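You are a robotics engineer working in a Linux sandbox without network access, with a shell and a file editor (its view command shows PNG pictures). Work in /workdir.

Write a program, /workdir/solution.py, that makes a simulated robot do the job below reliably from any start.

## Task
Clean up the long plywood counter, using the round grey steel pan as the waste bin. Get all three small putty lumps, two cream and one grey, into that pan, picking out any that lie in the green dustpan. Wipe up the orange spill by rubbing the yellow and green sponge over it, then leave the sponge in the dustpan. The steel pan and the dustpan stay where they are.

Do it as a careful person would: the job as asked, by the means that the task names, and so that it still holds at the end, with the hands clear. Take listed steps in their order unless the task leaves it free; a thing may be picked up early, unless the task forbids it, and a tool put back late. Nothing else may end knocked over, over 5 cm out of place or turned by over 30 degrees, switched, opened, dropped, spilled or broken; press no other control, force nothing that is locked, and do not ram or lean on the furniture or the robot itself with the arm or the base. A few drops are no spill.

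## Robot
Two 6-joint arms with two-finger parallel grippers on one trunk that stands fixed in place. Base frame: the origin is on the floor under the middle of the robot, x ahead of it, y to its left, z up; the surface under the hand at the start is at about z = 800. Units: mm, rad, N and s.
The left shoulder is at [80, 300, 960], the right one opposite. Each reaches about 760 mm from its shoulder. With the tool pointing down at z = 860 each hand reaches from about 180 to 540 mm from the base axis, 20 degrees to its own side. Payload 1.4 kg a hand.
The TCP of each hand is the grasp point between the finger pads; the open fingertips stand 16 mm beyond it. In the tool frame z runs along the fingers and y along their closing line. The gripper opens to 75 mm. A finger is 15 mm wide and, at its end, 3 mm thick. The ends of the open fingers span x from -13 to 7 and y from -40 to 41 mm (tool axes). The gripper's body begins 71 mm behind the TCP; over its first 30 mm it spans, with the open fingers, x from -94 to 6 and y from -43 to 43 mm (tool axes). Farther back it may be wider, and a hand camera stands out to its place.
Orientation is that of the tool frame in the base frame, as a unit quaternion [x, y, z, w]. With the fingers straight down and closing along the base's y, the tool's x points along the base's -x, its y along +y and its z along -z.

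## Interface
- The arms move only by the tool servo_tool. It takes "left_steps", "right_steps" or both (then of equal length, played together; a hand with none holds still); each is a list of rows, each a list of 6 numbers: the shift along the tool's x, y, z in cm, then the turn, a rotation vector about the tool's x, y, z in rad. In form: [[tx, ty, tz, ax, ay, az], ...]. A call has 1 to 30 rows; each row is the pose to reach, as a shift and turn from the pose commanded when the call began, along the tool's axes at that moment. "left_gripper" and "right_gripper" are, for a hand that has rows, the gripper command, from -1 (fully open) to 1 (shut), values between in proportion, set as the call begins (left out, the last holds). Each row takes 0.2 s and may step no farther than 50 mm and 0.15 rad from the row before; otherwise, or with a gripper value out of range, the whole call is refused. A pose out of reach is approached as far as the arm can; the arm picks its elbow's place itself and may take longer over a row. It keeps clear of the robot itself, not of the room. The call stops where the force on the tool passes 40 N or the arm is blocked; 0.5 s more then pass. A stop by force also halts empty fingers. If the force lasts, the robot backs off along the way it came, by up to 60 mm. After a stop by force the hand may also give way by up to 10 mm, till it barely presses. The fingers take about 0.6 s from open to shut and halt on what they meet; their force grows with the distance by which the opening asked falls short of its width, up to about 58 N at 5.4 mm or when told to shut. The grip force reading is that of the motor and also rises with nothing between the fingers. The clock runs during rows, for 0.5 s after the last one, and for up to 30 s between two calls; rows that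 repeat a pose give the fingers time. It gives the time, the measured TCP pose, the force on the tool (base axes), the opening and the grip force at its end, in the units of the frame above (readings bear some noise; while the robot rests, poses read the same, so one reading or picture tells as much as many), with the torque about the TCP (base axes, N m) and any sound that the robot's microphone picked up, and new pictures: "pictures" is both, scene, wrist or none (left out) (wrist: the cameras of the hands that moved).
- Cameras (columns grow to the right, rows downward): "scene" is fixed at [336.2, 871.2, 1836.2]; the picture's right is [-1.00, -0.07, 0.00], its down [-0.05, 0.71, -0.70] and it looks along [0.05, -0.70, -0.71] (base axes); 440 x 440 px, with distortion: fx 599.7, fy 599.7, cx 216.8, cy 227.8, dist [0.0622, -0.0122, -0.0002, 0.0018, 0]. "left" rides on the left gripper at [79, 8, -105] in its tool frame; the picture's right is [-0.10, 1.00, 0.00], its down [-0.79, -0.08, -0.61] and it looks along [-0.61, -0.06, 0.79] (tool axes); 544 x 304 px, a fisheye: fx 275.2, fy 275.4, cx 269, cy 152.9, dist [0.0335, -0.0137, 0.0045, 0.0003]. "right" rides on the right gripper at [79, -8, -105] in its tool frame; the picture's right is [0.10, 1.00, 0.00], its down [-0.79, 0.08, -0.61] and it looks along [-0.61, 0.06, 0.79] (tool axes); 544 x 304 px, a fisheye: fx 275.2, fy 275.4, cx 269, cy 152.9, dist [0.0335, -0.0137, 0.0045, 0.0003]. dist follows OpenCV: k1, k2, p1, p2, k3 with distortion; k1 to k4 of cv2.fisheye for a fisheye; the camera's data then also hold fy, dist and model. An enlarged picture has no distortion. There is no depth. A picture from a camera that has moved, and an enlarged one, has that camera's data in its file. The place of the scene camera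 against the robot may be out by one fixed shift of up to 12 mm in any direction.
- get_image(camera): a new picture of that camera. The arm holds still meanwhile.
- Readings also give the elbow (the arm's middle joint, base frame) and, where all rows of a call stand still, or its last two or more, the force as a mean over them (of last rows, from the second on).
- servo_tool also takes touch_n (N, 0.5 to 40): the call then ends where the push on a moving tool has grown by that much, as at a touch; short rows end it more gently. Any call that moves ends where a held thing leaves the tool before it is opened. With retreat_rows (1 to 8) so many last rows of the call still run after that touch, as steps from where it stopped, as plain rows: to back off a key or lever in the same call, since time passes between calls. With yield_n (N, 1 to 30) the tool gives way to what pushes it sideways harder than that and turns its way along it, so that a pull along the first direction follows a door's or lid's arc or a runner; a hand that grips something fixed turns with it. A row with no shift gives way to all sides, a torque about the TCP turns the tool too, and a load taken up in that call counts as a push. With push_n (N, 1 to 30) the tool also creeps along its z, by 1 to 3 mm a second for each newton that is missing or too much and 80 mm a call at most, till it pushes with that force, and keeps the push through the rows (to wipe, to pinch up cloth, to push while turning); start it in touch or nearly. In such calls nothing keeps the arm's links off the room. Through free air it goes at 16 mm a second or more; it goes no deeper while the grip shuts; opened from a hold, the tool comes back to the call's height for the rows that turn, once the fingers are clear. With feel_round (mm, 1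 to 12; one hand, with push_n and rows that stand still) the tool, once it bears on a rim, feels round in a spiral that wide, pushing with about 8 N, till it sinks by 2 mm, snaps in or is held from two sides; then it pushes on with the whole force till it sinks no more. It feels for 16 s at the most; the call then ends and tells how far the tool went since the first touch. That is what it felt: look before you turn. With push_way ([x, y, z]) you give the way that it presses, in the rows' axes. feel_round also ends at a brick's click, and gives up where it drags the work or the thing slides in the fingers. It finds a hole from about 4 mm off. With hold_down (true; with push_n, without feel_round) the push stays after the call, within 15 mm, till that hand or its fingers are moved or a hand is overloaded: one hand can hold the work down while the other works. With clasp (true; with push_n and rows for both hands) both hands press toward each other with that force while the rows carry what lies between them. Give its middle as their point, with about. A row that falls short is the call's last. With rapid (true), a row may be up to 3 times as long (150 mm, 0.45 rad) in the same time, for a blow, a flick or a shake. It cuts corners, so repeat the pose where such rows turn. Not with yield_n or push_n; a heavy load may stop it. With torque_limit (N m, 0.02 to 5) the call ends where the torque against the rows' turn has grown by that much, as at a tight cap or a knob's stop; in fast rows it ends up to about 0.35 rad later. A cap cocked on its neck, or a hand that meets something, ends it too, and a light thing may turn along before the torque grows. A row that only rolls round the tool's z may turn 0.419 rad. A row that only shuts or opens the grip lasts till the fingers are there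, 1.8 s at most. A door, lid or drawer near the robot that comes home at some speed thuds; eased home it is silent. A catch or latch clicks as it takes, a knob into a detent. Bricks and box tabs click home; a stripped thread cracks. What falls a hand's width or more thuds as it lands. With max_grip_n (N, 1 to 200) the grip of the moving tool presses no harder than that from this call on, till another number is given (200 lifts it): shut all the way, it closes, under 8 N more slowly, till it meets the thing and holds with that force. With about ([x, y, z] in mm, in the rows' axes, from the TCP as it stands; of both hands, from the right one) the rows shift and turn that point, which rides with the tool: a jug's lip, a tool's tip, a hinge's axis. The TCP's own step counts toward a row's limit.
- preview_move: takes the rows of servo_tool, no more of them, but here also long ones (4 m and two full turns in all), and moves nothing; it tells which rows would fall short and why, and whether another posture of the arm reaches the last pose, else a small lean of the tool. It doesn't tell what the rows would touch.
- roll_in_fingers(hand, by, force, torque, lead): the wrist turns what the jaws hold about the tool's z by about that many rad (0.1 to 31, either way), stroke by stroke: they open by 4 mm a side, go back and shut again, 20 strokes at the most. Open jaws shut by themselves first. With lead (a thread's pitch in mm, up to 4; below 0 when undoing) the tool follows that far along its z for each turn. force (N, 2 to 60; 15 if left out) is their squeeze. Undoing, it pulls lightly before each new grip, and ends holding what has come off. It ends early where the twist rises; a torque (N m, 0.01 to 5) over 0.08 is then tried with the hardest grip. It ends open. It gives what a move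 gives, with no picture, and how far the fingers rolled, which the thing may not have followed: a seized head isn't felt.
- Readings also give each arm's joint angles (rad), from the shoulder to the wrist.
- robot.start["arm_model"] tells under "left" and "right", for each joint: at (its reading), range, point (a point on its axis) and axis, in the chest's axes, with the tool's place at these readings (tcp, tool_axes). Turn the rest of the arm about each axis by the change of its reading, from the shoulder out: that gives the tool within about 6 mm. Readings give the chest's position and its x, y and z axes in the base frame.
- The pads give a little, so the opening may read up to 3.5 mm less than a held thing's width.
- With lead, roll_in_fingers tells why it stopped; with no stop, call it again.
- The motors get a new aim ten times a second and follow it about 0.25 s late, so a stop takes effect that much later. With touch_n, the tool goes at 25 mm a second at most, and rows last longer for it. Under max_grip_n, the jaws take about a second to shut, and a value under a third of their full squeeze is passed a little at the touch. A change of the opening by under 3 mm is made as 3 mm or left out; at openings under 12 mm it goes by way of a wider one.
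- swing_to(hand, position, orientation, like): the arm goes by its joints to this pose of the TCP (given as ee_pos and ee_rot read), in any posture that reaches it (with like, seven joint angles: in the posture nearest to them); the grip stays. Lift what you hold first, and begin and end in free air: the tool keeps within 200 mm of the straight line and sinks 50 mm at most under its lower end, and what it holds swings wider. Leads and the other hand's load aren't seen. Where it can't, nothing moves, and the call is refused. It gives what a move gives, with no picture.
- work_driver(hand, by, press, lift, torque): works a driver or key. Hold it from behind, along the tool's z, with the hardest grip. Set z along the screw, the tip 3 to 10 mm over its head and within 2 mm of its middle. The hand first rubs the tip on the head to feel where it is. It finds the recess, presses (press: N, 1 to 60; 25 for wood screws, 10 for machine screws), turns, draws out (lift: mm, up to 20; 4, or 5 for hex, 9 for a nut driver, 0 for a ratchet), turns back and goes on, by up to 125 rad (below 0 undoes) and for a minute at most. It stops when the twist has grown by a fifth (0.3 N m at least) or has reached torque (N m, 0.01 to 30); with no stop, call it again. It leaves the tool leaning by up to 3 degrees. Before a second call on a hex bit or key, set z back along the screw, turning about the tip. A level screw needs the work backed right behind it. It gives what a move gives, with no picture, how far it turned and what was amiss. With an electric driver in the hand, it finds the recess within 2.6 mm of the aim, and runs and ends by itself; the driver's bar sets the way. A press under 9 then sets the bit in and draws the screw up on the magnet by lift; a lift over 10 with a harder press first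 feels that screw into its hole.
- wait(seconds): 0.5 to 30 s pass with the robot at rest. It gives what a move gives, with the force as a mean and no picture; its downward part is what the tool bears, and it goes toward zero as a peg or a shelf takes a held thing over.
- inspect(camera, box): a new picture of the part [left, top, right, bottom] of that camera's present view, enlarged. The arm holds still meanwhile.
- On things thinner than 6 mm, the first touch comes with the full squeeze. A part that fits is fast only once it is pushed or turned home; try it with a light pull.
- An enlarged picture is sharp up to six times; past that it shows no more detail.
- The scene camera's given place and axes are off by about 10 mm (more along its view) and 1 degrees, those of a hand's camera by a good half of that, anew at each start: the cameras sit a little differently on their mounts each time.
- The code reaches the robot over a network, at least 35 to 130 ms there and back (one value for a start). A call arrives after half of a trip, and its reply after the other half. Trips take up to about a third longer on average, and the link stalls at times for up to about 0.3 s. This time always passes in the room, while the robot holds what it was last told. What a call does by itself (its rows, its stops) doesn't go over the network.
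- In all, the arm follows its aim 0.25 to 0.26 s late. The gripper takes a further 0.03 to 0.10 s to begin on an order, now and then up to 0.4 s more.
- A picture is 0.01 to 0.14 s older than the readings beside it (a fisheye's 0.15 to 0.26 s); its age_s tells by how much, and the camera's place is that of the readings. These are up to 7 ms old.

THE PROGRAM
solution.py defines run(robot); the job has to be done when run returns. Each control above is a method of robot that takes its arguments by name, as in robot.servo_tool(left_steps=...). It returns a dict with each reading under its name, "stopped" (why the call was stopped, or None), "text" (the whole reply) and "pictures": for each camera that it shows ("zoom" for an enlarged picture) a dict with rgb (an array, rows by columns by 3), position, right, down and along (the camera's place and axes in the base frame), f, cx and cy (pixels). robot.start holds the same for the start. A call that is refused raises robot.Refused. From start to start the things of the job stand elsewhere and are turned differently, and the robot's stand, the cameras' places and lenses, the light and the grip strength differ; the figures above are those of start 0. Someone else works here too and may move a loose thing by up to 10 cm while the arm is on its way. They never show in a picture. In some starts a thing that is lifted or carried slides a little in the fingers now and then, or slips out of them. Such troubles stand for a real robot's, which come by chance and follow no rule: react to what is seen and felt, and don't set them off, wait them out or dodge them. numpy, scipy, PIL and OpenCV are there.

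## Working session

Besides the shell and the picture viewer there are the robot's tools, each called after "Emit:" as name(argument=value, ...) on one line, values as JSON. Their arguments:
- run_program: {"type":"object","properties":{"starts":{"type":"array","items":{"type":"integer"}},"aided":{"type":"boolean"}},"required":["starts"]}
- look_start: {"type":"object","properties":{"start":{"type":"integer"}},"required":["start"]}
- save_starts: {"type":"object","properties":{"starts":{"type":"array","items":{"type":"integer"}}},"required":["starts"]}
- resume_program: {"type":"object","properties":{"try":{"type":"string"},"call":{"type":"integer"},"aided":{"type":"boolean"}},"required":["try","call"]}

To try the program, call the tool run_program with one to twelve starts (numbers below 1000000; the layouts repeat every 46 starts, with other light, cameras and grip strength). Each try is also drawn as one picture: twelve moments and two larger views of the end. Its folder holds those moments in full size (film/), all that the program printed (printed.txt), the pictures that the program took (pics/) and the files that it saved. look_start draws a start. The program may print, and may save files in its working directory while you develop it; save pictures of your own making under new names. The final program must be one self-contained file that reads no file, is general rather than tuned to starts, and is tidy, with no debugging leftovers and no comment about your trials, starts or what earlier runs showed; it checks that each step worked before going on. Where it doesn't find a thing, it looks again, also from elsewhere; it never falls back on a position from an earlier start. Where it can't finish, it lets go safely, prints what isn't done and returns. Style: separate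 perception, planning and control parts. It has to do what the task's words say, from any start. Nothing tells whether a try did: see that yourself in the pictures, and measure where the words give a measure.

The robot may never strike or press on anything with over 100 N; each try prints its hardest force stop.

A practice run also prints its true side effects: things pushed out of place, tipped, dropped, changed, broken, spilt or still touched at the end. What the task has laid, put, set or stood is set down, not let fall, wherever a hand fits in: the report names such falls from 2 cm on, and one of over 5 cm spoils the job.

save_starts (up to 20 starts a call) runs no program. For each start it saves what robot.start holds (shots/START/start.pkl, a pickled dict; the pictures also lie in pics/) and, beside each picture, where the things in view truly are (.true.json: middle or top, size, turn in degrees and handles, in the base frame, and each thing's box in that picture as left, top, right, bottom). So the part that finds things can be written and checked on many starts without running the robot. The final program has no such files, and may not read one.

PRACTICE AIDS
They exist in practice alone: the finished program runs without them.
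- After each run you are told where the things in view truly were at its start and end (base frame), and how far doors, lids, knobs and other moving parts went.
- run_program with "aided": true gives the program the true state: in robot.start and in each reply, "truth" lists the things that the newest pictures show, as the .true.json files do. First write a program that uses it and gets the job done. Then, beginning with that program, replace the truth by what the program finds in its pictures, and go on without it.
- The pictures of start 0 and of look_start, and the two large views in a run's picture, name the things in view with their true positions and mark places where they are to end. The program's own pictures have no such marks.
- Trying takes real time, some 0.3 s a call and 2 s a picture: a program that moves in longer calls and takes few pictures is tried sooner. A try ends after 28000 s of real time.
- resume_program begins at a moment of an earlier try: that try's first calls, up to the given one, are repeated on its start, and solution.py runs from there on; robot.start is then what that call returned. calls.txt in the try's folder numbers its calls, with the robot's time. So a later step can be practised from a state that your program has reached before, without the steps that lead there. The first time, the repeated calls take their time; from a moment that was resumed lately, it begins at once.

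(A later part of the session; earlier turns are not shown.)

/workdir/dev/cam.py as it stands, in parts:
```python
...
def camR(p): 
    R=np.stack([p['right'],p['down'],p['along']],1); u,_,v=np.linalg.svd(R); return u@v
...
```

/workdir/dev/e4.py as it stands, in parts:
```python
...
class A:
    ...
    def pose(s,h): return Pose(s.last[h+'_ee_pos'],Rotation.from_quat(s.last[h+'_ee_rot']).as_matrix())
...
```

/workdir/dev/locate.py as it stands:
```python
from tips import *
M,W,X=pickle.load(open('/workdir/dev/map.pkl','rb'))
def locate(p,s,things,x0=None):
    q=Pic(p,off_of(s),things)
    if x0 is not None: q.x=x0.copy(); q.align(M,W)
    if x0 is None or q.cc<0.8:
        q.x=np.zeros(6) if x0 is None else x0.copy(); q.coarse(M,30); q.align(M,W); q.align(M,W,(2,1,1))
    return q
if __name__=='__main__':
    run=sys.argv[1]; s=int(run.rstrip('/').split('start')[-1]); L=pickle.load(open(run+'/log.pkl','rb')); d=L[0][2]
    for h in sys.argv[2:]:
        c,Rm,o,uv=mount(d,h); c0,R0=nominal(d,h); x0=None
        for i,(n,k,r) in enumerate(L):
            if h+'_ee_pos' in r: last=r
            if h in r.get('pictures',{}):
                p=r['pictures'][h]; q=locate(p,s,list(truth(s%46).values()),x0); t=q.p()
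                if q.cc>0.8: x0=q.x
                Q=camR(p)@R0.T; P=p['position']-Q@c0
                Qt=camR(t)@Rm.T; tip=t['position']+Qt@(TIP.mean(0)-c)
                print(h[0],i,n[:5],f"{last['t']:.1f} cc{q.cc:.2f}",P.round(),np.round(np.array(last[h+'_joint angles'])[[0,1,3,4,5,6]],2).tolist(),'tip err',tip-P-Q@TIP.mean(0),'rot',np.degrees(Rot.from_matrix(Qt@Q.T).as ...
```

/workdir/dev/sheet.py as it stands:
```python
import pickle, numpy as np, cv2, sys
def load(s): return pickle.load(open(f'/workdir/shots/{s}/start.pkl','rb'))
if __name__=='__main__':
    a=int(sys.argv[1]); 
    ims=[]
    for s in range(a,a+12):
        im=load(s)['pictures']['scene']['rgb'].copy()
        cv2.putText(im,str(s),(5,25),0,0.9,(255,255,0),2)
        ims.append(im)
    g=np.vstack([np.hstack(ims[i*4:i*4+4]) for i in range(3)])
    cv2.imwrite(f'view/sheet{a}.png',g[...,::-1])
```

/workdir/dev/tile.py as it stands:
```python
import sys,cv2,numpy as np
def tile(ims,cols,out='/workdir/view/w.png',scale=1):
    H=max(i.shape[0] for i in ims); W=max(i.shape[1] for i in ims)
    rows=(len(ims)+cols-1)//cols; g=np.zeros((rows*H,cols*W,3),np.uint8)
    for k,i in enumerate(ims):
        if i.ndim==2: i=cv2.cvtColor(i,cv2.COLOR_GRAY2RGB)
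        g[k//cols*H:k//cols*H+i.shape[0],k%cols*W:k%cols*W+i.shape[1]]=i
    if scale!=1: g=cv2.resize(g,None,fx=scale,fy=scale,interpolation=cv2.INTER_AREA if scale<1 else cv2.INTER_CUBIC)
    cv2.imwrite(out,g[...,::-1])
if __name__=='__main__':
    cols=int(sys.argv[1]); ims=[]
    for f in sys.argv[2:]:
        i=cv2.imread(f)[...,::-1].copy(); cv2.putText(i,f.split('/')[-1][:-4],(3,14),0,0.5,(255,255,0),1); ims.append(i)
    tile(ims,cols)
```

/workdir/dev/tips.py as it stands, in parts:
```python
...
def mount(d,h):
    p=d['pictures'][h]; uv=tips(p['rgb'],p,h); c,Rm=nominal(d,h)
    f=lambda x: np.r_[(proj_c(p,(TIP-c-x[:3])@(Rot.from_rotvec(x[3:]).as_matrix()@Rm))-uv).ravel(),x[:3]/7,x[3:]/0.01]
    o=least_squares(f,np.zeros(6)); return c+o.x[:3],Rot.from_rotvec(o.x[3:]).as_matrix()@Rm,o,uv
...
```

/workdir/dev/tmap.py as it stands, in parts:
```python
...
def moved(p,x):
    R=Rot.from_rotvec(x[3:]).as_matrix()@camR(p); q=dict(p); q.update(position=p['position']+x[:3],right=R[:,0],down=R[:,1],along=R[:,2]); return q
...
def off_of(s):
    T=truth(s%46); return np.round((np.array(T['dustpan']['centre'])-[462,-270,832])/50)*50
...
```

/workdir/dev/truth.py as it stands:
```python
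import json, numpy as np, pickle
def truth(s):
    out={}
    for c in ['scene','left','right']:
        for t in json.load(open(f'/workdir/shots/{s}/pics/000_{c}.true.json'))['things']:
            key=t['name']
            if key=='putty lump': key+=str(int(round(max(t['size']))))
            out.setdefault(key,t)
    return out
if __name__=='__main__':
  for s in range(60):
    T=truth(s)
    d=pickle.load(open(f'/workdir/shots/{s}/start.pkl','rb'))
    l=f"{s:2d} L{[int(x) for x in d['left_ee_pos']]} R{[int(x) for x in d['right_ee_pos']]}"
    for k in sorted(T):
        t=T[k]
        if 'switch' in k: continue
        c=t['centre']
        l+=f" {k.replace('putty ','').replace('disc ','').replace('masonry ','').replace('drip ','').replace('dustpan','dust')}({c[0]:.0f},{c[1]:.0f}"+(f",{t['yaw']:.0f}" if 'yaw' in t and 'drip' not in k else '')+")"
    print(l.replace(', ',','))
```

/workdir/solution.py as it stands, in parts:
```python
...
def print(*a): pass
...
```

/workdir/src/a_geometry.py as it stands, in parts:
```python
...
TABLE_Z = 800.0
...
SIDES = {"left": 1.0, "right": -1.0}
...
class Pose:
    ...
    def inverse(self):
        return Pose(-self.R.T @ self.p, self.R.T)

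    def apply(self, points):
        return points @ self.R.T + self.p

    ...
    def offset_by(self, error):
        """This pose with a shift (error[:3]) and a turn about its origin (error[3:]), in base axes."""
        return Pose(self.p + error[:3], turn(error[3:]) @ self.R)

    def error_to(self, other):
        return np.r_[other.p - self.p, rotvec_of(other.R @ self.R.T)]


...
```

View /workdir/view/w.png

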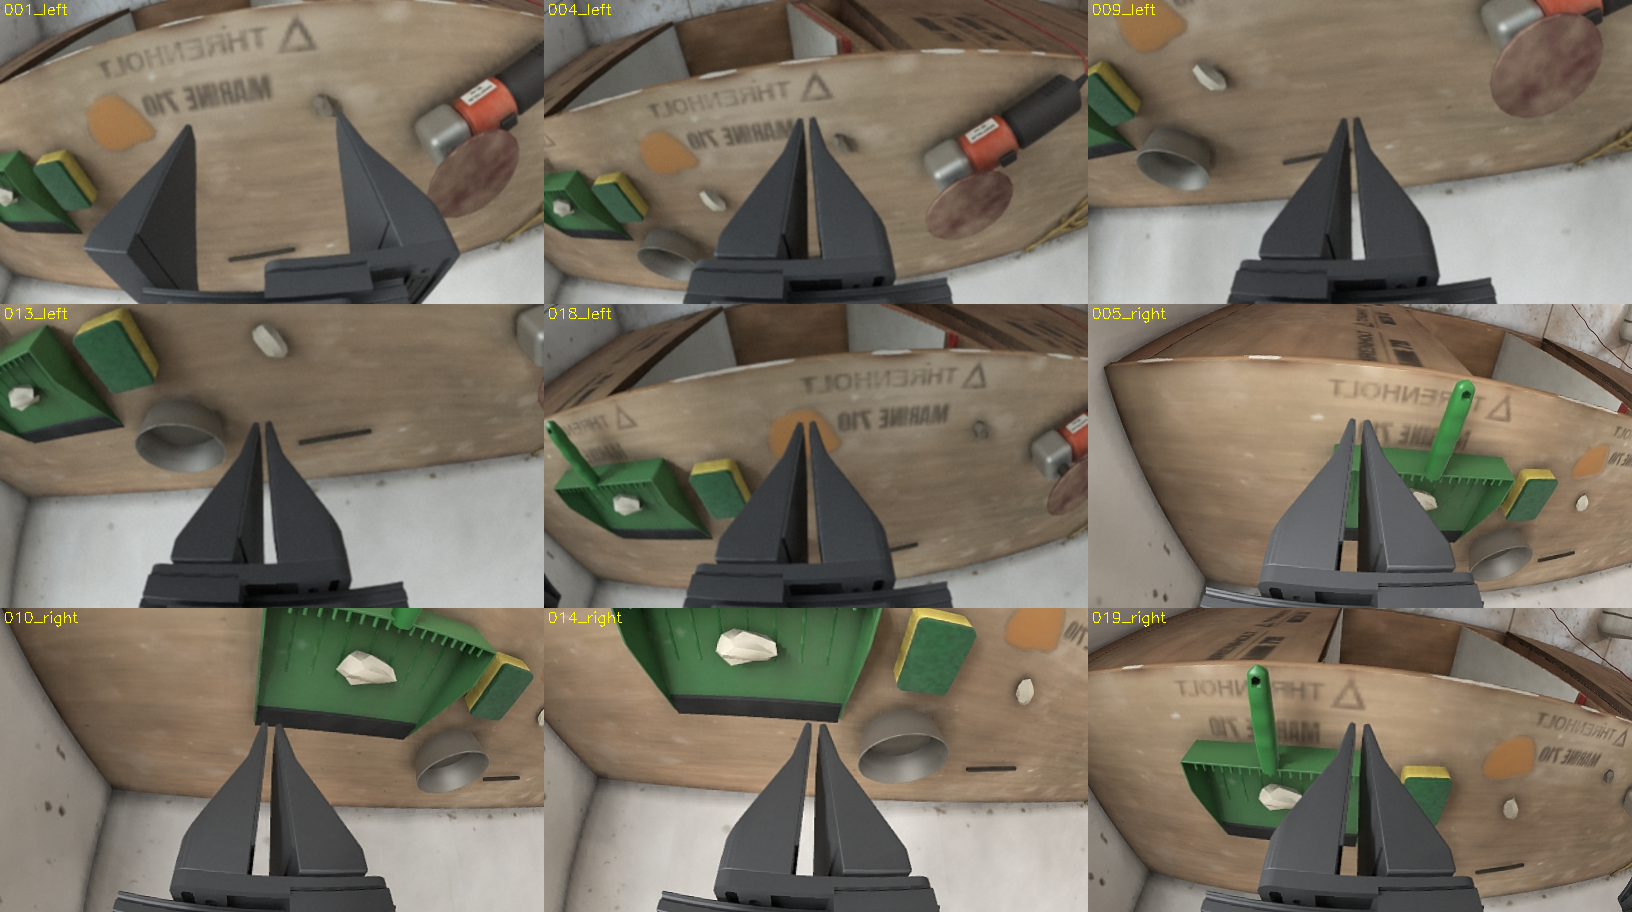

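```bash
cd /workdir; cat >> src/a_geometry.py <<'E'


def box_corners(xs, ys, zs):
    return np.array(list(product(xs, ys, zs)), float)


def fill_solid(corners, steps=5):
    """Points along every chord of a convex solid: they cover its edges and faces."""
    share = np.linspace(0, 1, steps)[1:-1, None]
    return np.vstack([corners] + [a + (b - a) * share for a, b in combinations(corners, 2)])


def finger_parts(gap):
    """The two blades and their carriages as convex solids in tool axes; outlines are (x, z, thickness)."""
    blade = [(7, 16, 3), (-6, 16, 3), (7, -62, 26), (-64, -62, 26)]
    carriage = [(-94, -55, 26), (-52, -44, 20), (8, -62, 26), (8, -85, 26), (-94, -85, 26)]
    return [np.array([(x, sign * (gap / 2 + out), z) for x, z, thick in outline for out in (0, thick)], float)
            for outline in (blade, carriage) for sign in (-1, 1)]


HAND_FRAME = box_corners((-96, 11), (-52, 52), (-105, -70))
HAND_CAMERA = box_corners((70, 104), (-22, 22), (-130, -96))
HAND_WRIST = np.array([(-44 + 80 * np.cos(a), 80 * np.sin(a), z) for a in np.arange(10) * np.pi / 5 for z in (-140, -215)])


def hand_points(gap):
    """Points on the hand's surface, in tool axes."""
    return np.vstack([fill_solid(part) for part in finger_parts(gap) + [HAND_FRAME]]
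                     + [fill_solid(HAND_CAMERA, 3), HAND_WRIST])
E
cat > src/b_vision.py <<'E'


# =====================================================================================
# Perception: hand cameras, and where they truly are over the counter
# =====================================================================================

CELL = 2.0
GRID_X, GRID_Y = np.arange(200.0, 860.0, CELL), np.arange(-640.0, 640.0, CELL)
GRID = np.stack(np.meshgrid(GRID_X, GRID_Y, [TABLE_Z], indexing="ij"), -1)[:, :, 0].astype(np.float32)
SURELY_COUNTER = GRID[..., 0] > 360
FINGERTIPS = np.array([[7.0, -39.0, 16.0], [7.0, 39.0, 16.0]])


def blur(image, sigma):
    return cv2.GaussianBlur(np.asarray(image, np.float32), (0, 0), sigma)


def masked_blur(image, weight, sigma):
    return blur(image * weight, sigma) / (blur(weight, sigma) + 1e-6)


def disc(radius):
    return cv2.getStructuringElement(cv2.MORPH_ELLIPSE, (2 * radius + 1, 2 * radius + 1))


def grow(mask, radius):
    return cv2.dilate(mask.astype(np.uint8), disc(radius)) > 0


def shrink(mask, radius):
    return cv2.erode(mask.astype(np.uint8), disc(radius), borderValue=0) > 0


def log_colour(rgb, sigma):
    """Per pixel: log brightness, warmth (red over blue) and greenness."""
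    r, g, b = np.moveaxis(np.log(blur(rgb, sigma) + 4), -1, 0)
    return np.stack([(r + g + b) / 3, r - b, g - (r + b) / 2], -1)


def camera_pose(picture):
    u, _, v = np.linalg.svd(np.column_stack([picture["right"], picture["down"], picture["along"]]))
    return Pose(picture["position"], u @ v)


class Lens:
    """A hand camera's fisheye lens."""

    def __init__(self, picture):
        self.focal = np.array([picture["f"], picture["fy"]], np.float32)
        self.centre = np.array([picture["cx"], picture["cy"]], np.float32)
        self.series = [float(k) for k in picture["dist"]]
        self.shape = picture["rgb"].shape[:2]

    def _stretch(self, angle):
        square, k = angle * angle, self.series
        return 1 + square * (k[0] + square * (k[1] + square * (k[2] + square * k[3])))

    def project(self, points):
        radius = np.hypot(points[..., 0], points[..., 1]) + 1e-6
        angle = np.minimum(np.arctan2(radius, points[..., 2]), 1.5)
        return points[..., :2] * (angle * self._stretch(angle) / radius)[..., None] * self.focal + self.centre

    def rays(self, pixels):
        xy = (pixels - self.centre) / self.focal
        radius = angle = np.hypot(xy[..., 0], xy[..., 1]) + 1e-9
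        for _ in range(6):
            angle = radius / self._stretch(angle)
        return np.concatenate([xy * (np.sin(angle) / radius)[..., None], np.cos(angle)[..., None]], -1)

    def silhouette(self, solids):
        """Mask of the pixels covered by convex solids, each given as points in camera axes."""
        mask = np.zeros(self.shape, np.uint8)
        for points in solids:
            cv2.fillConvexPoly(mask, cv2.convexHull(np.round(self.project(points)).astype(np.int32)), 1)
        return mask > 0


def calibrate_mount(lens, given, pictures):
    """The camera's true pose on the hand, from where the open fingertips show in its pictures."""
    colours = [log_colour(picture["rgb"], 0.7) for picture in pictures]
    tips = []
    for tip in FINGERTIPS:
        u, v = lens.project(given.inverse().apply(tip * [0, 1.1, -2.2])).astype(int)
        alike = [np.linalg.norm((c - np.median(c[v - 4:v + 5, u - 4:u + 5], (0, 1)))[..., 1:], axis=-1) < 0.15
                 for c in colours]
        finger = cv2.morphologyEx(np.all(alike, 0).astype(np.uint8), cv2.MORPH_OPEN, np.ones((2, 2), np.uint8))
        tip_u, tip_v = lens.project(given.inverse().apply(tip)).astype(int)
        top, left = tip_v - 40, tip_u - 50
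        count, labels, stats, _ = cv2.connectedComponentsWithStats(finger[top:tip_v + 80, left:tip_u + 50])
        if count < 2:
            return None
        rows, columns = np.nonzero(labels == 1 + stats[1:, cv2.CC_STAT_AREA].argmax())
        tips.append([left + columns[rows <= rows.min() + 2].mean(), top + rows.min() - 0.5])

    def misfit(error):
        seen = lens.project(given.offset_by(error).inverse().apply(FINGERTIPS))
        return np.r_[(seen - tips).ravel(), error[:3] / 7, error[3:] / 0.01]

    fit = least_squares(misfit, np.zeros(6))
    return given.offset_by(fit.x) if np.linalg.norm(fit.fun) < 5 else None


class View:
    """A hand camera's picture.  `error` takes the hand's read pose to its true pose."""

    def __init__(self, side, rgb, lens, mount, read, error, gap, load=()):
        self.side, self.rgb, self.lens, self.mount, self.read = side, rgb, lens, mount, read
        self.error = np.array(error, float)
        solids = finger_parts(gap) + [HAND_FRAME] + list(load)
        self.open = ~grow(lens.silhouette([mount.inverse().apply(fill_solid(s)) for s in solids]), 4)
        self.open[[0, -1]] = self.open[:, [0, -1]] = False
        self.pixels = np.stack(np.meshgrid(*map(np.arange, lens.shape[::-1])), -1)
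        colour = log_colour(rgb, 1.0)
        ahead = self.on_plane(self.pixels, TABLE_Z)[..., 0]
        likely = self.open & (ahead > 300) & (ahead < 800) & (colour[..., 1] > 0.08) & (abs(colour[..., 2]) < 0.09)
        wood = np.median(colour[likely if likely.sum() > 500 else self.open], 0)
        self.colour = colour - wood
        self.light, self.warm, self.green = np.moveaxis(self.colour, -1, 0)
        self.wood = self.open & (abs(self.warm) < 0.14) & (abs(self.green) < 0.05)
        self.grain = log_colour(rgb, 0.5)[..., 0]

    @property
    def hand(self):
        return self.read.offset_by(self.error)

    @property
    def camera(self):
        return self.hand @ self.mount

    def project(self, points):
        camera = self.camera
        return self.lens.project((points - camera.p.astype(points.dtype)) @ camera.R.astype(points.dtype))

    def on_plane(self, pixels, z):
        camera = self.camera
        rays = self.lens.rays(pixels) @ camera.R.T
        return camera.p + rays * ((z - camera.p[2]) / np.minimum(rays[..., 2], -0.05))[..., None]

    def sample(self, points, *images):
        """The images' values where a 2-D array of points shows; zero outside the picture."""
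        pixels = self.project(points).astype(np.float32)
        return [cv2.remap(np.asarray(image, np.float32), pixels, None, cv2.INTER_LINEAR) for image in images]

    def footprint(self, points):
        """The length that one pixel spans on the counter at these points."""
        offset = points - self.camera.p.astype(points.dtype)
        return (offset * offset).sum(-1) / abs(offset[..., 2]) / self.lens.focal[0]

    def texture(self, sigma):
        """The wood's grain laid out on the counter's grid, and a weight for each cell."""
        grain, wood = self.sample(GRID, self.grain, shrink(self.wood, 2))
        size = self.footprint(GRID)
        valid = ((wood > 0.99) & (size < 4.5)).astype(np.float32)
        detail = masked_blur(grain, valid, 1.0) - masked_blur(grain, valid, 6.0)
        detail = 0.05 * np.tanh(detail / 0.05) * valid
        weight = valid * np.minimum(1, (1.5 / size) ** 2) * np.clip(2 * blur(valid, 2.5) - 1, 0, 1)
        return (blur(detail, sigma) if sigma else detail), weight

    def texture_jacobian(self, pattern, cells):
        """How the laid-out texture at these cells changes with `error`."""
        gx, gy = (g[cells] for g in np.gradient(pattern, CELL))
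        ray = GRID[cells] - self.camera.p
        slide = np.column_stack([gx, gy, -(gx * ray[:, 0] + gy * ray[:, 1]) / ray[:, 2]])
        return np.hstack([slide, np.cross(GRID[cells] - self.hand.p, slide)])


def likeness(a, b, weight):
    return (weight * a * b).sum() / np.sqrt((weight * a * a).sum() * (weight * b * b).sum() + 1e-12)


def local_likeness(a, b, weight, sigma=8):
    aa, ab, bb = (blur(weight * x, sigma) for x in (a * a, a * b, b * b))
    return ab / np.sqrt(aa * bb + 1e-12)


class Counter:
    """A map of the counter's grain, against which the hands' true poses are measured."""

    GRAIN_NOISE = 0.06

    def __init__(self, views):
        groups = [[view for view in views if view.side == side] for side in SIDES]
        for group in groups:
            self._adjust(group, (5, 5, 4, 3, 3, 2, 2, 1))
        self._adjust(views, (4, 3, 2, 1, 1, 0, 0))
        layers = [view.texture(0) for view in views]
        total = sum(weight for _, weight in layers)
        summed = sum(detail * weight for detail, weight in layers)
        agreed = sum(weight * local_likeness(detail, (summed - detail * weight) / (total - weight + 0.05), weight)
                     for detail, weight in layers)
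        self.pattern, self.agreement, self.total = summed / (total + 0.05), agreed / (total + 0.05), total

    @staticmethod
    def _prior(views):
        """Information matrix: the fingertips are read well near home, the turn is much the same all over."""
        count = len(views)
        covariance = np.zeros((count, 6, count, 6))
        for (i, a), (j, b) in product(enumerate(views), repeat=2):
            if a.side == b.side:
                home = np.array([397.0, 300.0 * SIDES[a.side], 886.0])
                shared = 1.5 ** 2 + 0.025 ** 2 * (a.read.p - home) @ (b.read.p - home)
                covariance[i, :, j, :] = np.diag([shared] * 3 + [0.05 ** 2] * 3)
                if i == j:
                    covariance[i, :, j, :] += np.diag([1.5 ** 2] * 3 + [0.01 ** 2] * 3)
        return np.linalg.inv(covariance.reshape(6 * count, -1))

    def _adjust(self, views, sigmas):
        """Correct all the views' errors together, so that the grain they show coincides."""
        prior = self._prior(views)
        sparse = np.zeros(SURELY_COUNTER.shape, bool)
        sparse[::2, ::2] = SURELY_COUNTER[::2, ::2]
        for sigma in sigmas:
            details, weights = map(np.array, zip(*[view.texture(sigma) for view in views]))
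            mean = (details * weights).sum(0) / (weights.sum(0) + 1e-6)
            scale = 0.02 / (1 + sigma / 2)
            weights = weights / (1 + ((details - mean) / scale) ** 2)
            cells = sparse & ((weights > 0.02).sum(0) > 1)
            total = weights.sum(0)[cells]
            mean = (details * weights).sum(0) / (weights.sum(0) + 1e-6)
            hessian, gradient, coupling = np.zeros_like(prior), [], []
            for i, view in enumerate(views):
                jacobian = view.texture_jacobian(mean, cells)
                weighted = jacobian * weights[i][cells, None]
                hessian[6 * i:6 * i + 6, 6 * i:6 * i + 6] = weighted.T @ jacobian
                gradient.append(weighted.T @ (details[i] - mean)[cells])
                coupling.append(weighted / np.sqrt(total)[:, None])
            coupling = np.hstack(coupling)
            trust = 1 / (self.GRAIN_NOISE / 2) ** 2
            errors = np.concatenate([view.error for view in views])
            step = np.linalg.solve(trust * (hessian - coupling.T @ coupling) + prior,
                                   trust * np.concatenate(gradient) - prior @ errors)
            for view, change in zip(views, step.reshape(-1, 6)):
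                view.error += change
E
cat > dev/lib.py <<'E'
import sys,pickle,glob,time,re; sys.path.insert(0,'/workdir/dev')
import numpy as np
np.set_printoptions(precision=1,suppress=True,linewidth=220)
src=''.join(open(f).read() for f in sorted(glob.glob('/workdir/src/*.py')))
open('/workdir/dev/S.py','w').write(src)
from S import *
from tile import tile
from truth import truth
def start_of(run): return int(run.rstrip('/').split('start')[-1])
def raw_views(run,upto=99):
    L=pickle.load(open(run+'/log.pkl','rb')); d=L[0][2]; V=[]
    for h in SIDES:
        p=d['pictures'][h]; lens=Lens(p); given=Pose(d[h+'_ee_pos'],Rotation.from_quat(d[h+'_ee_rot']).as_matrix()).inverse()@camera_pose(p)
        pics=[]
        for n,k,r in L:
            if h+'_finger_gap' in r: gap=r[h+'_finger_gap']
            if h in r.get('pictures',{}): pics.append((r['pictures'][h],gap))
        pics=pics[:upto]
        m=calibrate_mount(lens,given,[p for p,g in pics[:2]])
        if m is None: print('MOUNT FAIL',run,h); m=given
        for p,g in pics:
            v=View(h,p['rgb'],lens,m,camera_pose(p)@given.inverse(),np.zeros(6),g); v.pic=p; V.append(v)
    return V
SURVEYS=sorted(glob.glob('/workdir/runs/00[78]_start*'),key=start_of)
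E
cat > dev/t_ba.py <<'E'
from lib import *
import locate, cam
for run in SURVEYS:
    s=start_of(run); V=raw_views(run,6); t=time.time(); C=Counter(V); t=time.time()-t
    E=[]
    for v in V:
        q=locate.locate(v.pic,s,list(truth(s).values()),Pose(v.pic['position'],cam.camR(v.pic)).error_to(v.camera)); tp=q.p()
        E.append(np.r_[v.hand.error_to(camera_pose(tp)@v.mount.inverse()),q.cc])
    E=np.array(E); E[:,3:6]*=57.3
    print(s,f'{t:.1f}s mean',E.mean(0),'sd',E.std(0),'maxe',abs(np.array([v.error[:3] for v in V])).max(0),'like',min(likeness(v.texture(0)[0],C.pattern,v.texture(0)[1]*SURELY_COUNTER) for v in V).round(2))
    pickle.dump((V,C),open(f'dev/ba{s}.pkl','wb'))
E
python3 dev/t_ba.py
```

```text
0 4.6s mean [-0.5  0.8  2.8 -0.1 -0.1  0.   1. ] sd [0.5 2.8 0.9 0.1 0.1 0.1 0. ] maxe [4.6 7.9 6.8] like 0.92
1 4.3s mean [ 0.5  1.   1.9 -0.   0.1 -0.1  0.9] sd [0.4 1.7 0.6 0.2 0.2 0.1 0. ] maxe [ 3.2 14.3  7.2] like 0.91
5 4.3s mean [-0.4  0.2  2.9  0.  -0.3 -0.   0.9] sd [0.7 3.1 1.1 0.1 0.1 0.1 0. ] maxe [3.6 8.3 6.2] like 0.93
7 4.4s mean [-0.  -0.3  1.3  0.  -0.4  0.   0.9] sd [0.6 4.2 3.9 0.5 0.6 0.3 0. ] maxe [3.3 7.3 6.6] like 0.87
12 4.4s mean [ 0.4  0.7  2.2 -0.1 -0.2 -0.   0.9] sd [0.5 2.3 1.  0.2 0.1 0.1 0. ] maxe [2.6 2.  2.9] like 0.91
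13 4.3s mean [ 0.   0.8  1.8 -0.  -0.1 -0.1  0.9] sd [1.  3.1 1.6 0.6 0.3 0.3 0. ] maxe [6.  9.2 7.2] like 0.87
14 4.5s mean [ 0.4  0.5  1.9 -0.  -0.2  0.   0.9] sd [0.7 1.7 0.8 0.2 0.1 0.1 0.1] maxe [2.7 5.7 3.3] like 0.88
15 4.3s mean [-0.2 -0.3  0.3  0.8 -0.8  0.3  0.9] sd [2.6 3.8 2.4 1.4 1.2 0.4 0. ] maxe [12.4 13.6  6.4] like 0.7
18 4.8s mean [-0.6 -0.2  3.5 -0.3 -0.1 -0.   0.9] sd [1.  3.  1.3 0.2 0.2 0.2 0.1] maxe [3.6 8.4 5.2] like 0.79
20 4.8s mean [0.5 0.1 3.3 0.  0.1 0.1 0.9] sd [1.  1.7 0.9 0.1 0.1 0.1 0. ] maxe [3.1 3.7 4.4] like 0.89
28 4.9s mean [ 0.7  0.9  2.2 -0.   0.1  0.1  0.9] sd [1.  1.8 0.8 0.3 0.1 0.2 0. ] maxe [3.5 5.1 3.1] like 0.87
29 5.0s mean [ 0.3  0.2  1.9  0.1 -0.1 -0.1  0.9] sd [0.7 2.  1.2 0.2 0.2 0.1 0. ] maxe [3.1 2.9 3.6] like 0.91
34 5.2s mean [-0.6  0.5  2.8  0.1 -0.2  0.   0.9] sd [0.5 2.6 1.8 0.1 0.2 0.1 0. ] maxe [2.  1.5 3.3] like 0.91
43 4.8s mean [-0.5  0.8  2.4 -0.1 -0.  -0.1  1. ] sd [0.4 2.8 1.3 0.2 0.2 0.1 0. ] maxe [2.4 3.4 3.5] like 0.92
```

```bash
cd /workdir; cat > dev/t_col.py <<'E'
from lib import *
ims=[]; S={}
for run in SURVEYS:
    s=start_of(run); V,C=pickle.load(open(f'dev/ba{s}.pkl','rb')); T=truth(s); off=np.round((np.array(T['dustpan']['centre'])-[462,-270,832])/50)*50
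    if s in(0,18,34,20): ims.append(np.clip(C.agreement*255,0,255).astype(np.uint8)[::-1,::-1])
    prof=(C.agreement*C.total).sum(1)/C.total.sum(1).clip(1); print(s,off[:2],GRID_X[np.argmax(prof>0.5)],GRID_X[np.argmax(prof>0.6)],end=' | ')
    def top(n,dz): return np.array(T[n]['centre'])+[0,0,dz]
    pts={'grey':top('putty lump36',3),'cream':top('putty lump50',5),'big':top('putty lump70',8),'sponge':top('sponge',16),'pan':top('drip pan',10),'dust':top('putty lump70',-14)+[10,70,0],'spill':np.array([390,60,800])+off,'disc':np.array([476,451,905])+off,'lip':np.array([620,-270,803])+off,'print':np.array([376,130,800])+off}
    for v in V:
        c=np.array(T['sponge']['corners']); c[:,2]=812; mids=(c+np.roll(c,1,0))/2; ctr=c.mean(0)
        k=np.argmax([(m-ctr)[:2]@(v.camera.p-m)[:2]/np.linalg.norm((m-ctr)[:2]) for m in mids]); pts['yellow']=mids[k]
        for n,P in pts.items():
            u,w=v.project(P).round().astype(int)
            if 3<u<540 and 3<w<300 and v.open[w-3:w+4,u-3:u+4].all() and np.linalg.norm(P-v.camera.p)<480: S.setdefault(n,[]).append(v.colour[w-1:w+2,u-1:u+2].mean((0,1)))
print()
np.set_printoptions(precision=2)
for n,a in S.items():
    a=np.array(a); print(f'{n:7s}',len(a),'light',np.percentile(a[:,0],[2,10,50,90,98]),'warm',np.percentile(a[:,1],[2,10,50,90,98]),'green',np.percentile(a[:,2],[2,10,50,90,98]))
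tile(ims,2)
E
python3 dev/t_col.py
```

```text
0 [50.  0.] 348.0 356.0 | 1 [0. 0.] 282.0 292.0 | 5 [50. 50.] 348.0 350.0 | 7 [  0. -50.] 282.0 288.0 | 12 [50.  0.] 346.0 350.0 | 13 [50.  0.] 342.0 346.0 | 14 [ 0. 50.] 292.0 294.0 | 15 [  0. -50.] 286.0 304.0 | 18 [-50. -50.] 242.0 244.0 | 20 [-50.   0.] 260.0 260.0 | 28 [-50.   0.] 260.0 262.0 | 29 [0. 0.] 294.0 296.0 | 34 [50. 50.] 350.0 354.0 | 43 [50.  0.] 348.0 350.0 | 
grey    63 light [-0.28 -0.25 -0.15 -0.05  0.  ] warm [-0.14 -0.14 -0.12 -0.11 -0.1 ] green [-0.   -0.    0.    0.01  0.01]
cream   54 light [0.09 0.17 0.33 0.41 0.45] warm [-0.21 -0.2  -0.18 -0.15 -0.11] green [0.   0.01 0.01 0.02 0.02]
spill   89 light [-0.13 -0.09 -0.03  0.03  0.04] warm [0.37 0.38 0.42 0.45 0.46] green [0.03 0.03 0.04 0.05 0.06]
print   69 light [0.04 0.07 0.11 0.19 0.22] warm [-0.08 -0.07 -0.06 -0.05 -0.04] green [0.   0.   0.01 0.01 0.01]
sponge  75 light [-0.7  -0.65 -0.5  -0.4  -0.35] warm [-0.54 -0.52 -0.46 -0.42 -0.41] green [0.21 0.28 0.35 0.45 0.48]
yellow  91 light [-0.6  -0.51 -0.13  0.24  0.37] warm [-0.04  0.24  0.46  0.52  0.53] green [0.22 0.23 0.25 0.27 0.29]
disc    49 light [-0.49 -0.43 -0.26 -0.17 -0.16] warm [0.04 0.05 0.06 0.09 0.09] green [-0.1  -0.09 -0.08 -0.07 -0.07]
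pan     60 light [-0.92 -0.79 -0.51 -0.29  0.1 ] warm [-0.26 -0.25 -0.2  -0.15 -0.11] green [-0.01 -0.01  0.    0.01  0.02]
big     60 light [0.1  0.21 0.47 0.51 0.53] warm [-0.23 -0.22 -0.21 -0.16 -0.15] green [0.   0.01 0.01 0.01 0.02]
lip     51 light [-1.1  -1.03 -0.94 -0.85 -0.57] warm [-0.37 -0.36 -0.29 -0.2  -0.11] green [-0.04 -0.03 -0.02 -0.01 -0.01]
dust    55 light [-0.64 -0.47 -0.33 -0.28 -0.25] warm [-0.36 -0.34 -0.33 -0.31 -0.3 ] green [0.31 0.31 0.34 0.37 0.39]
```

View /workdir/view/w.png

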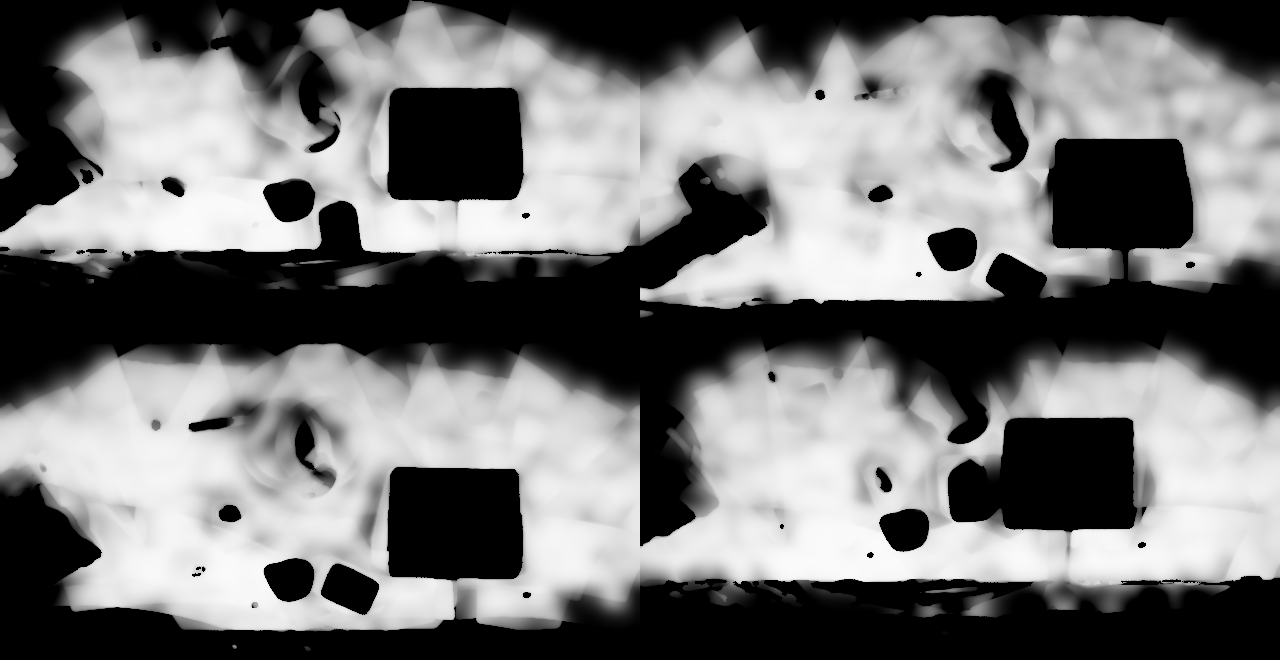

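```bash
cd /workdir; cat > dev/startviews.py <<'E'
from lib import *
import tmap
from sheet import load
def start_view(s,h,X=pickle.load(open('/workdir/dev/map.pkl','rb'))[2]):
    d=load(s); p=d['pictures'][h]; lens=Lens(p); read=Pose(d[h+'_ee_pos'],Rotation.from_quat(d[h+'_ee_rot']).as_matrix()); given=read.inverse()@camera_pose(p)
    m=calibrate_mount(lens,given,[p]) or given
    return View(h,p['rgb'],lens,m,read,read.error_to(camera_pose(tmap.moved(p,X[(s,h)][0]))@m.inverse()),75)
def ell(t,k=1.0):
    u=np.random.default_rng(0).normal(size=(300,3)); u/=np.linalg.norm(u,axis=1,keepdims=True)
    return Rotation.from_euler('z',t['yaw'],degrees=True).apply(u*np.array(t['size'])/2*k)+t['centre']
E
cat > dev/t_grey.py <<'E'
from startviews import *
def local(v):
    out=[]; w=v.wood.astype(np.float32); b0=masked_blur(v.warm,w,25); w1=(v.wood&(abs(v.warm-b0)<0.04)).astype(np.float32)+w*0.02
    return v.light-masked_blur(v.light,w1,20),v.warm-masked_blur(v.warm,w1,14)
P=[];N=[];ims=[]
VV=[(s,start_view(s,'left')) for s in range(60)]
for run in SURVEYS:
    s=start_of(run); VV+=[(s,v) for v in pickle.load(open(f'dev/ba{s}.pkl','rb'))[0][1:6]]
per=[]
for s,v in VV:
    T=truth(s); t=T['putty lump36']; off=tmap.off_of(s); dl,dw=local(v); c=v.camera.inverse()
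    inn=v.lens.silhouette([c.apply(ell(t,0.65))])&v.open; out=v.lens.silhouette([c.apply(ell(t,1.35)),c.apply(ell(T['putty lump50'],1.4))])
    G=v.on_plane(v.pixels,800)-off; reg=(G[...,0]>305)&(G[...,0]<520)&(G[...,1]>110)&(G[...,1]<340)&v.open&~out
    if inn.sum()>30: P.append(np.c_[dl[inn],dw[inn]]); per.append((np.median(dw[inn]),np.median(dl[inn]),s,v,inn))
    N.append(np.c_[dl[reg],dw[reg]])
for A in (np.vstack(P),np.vstack(N)):
    H,_,_=np.histogram2d(A[:,0],A[:,1],bins=(100,100),range=((-1,0.5),(-0.2,0.1))); H=np.log1p(H); im=cv2.applyColorMap((H/H.max()*255).astype(np.uint8),cv2.COLORMAP_JET)[...,::-1]
    im=cv2.resize(im,(450,450),interpolation=cv2.INTER_NEAREST).copy(); im[300,:]=255; im[:,300]=255; im[150,::4]=255; im[::4,150]=255; im[::4,225]=255; ims.append(im)
per.sort(key=lambda x:-x[0]); print([(round(float(a),3),round(float(b),2),s) for a,b,s,_,_ in per[:12]])
cr=[]
for a,b,s,v,inn in per[:9]:
    y,x=np.argwhere(inn).mean(0); cr.append(cv2.resize(cv2.getRectSubPix(v.rgb,(75,75),(x,y)),(150,150)))
ims.append(np.vstack([np.hstack(cr[i*3:i*3+3]) for i in range(3)]))
tile(ims,3)
E
python3 dev/t_grey.py
```

```text
[(-0.008, -0.37, 3), (-0.01, -0.24, 15), (-0.016, -0.26, 15), (-0.018, -0.2, 53), (-0.018, -0.22, 7), (-0.02, -0.15, 9), (-0.024, -0.24, 7), (-0.024, -0.38, 49), (-0.025, -0.12, 55), (-0.026, -0.13, 1), (-0.027, -0.2, 39), (-0.028, -0.26, 2)]
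```

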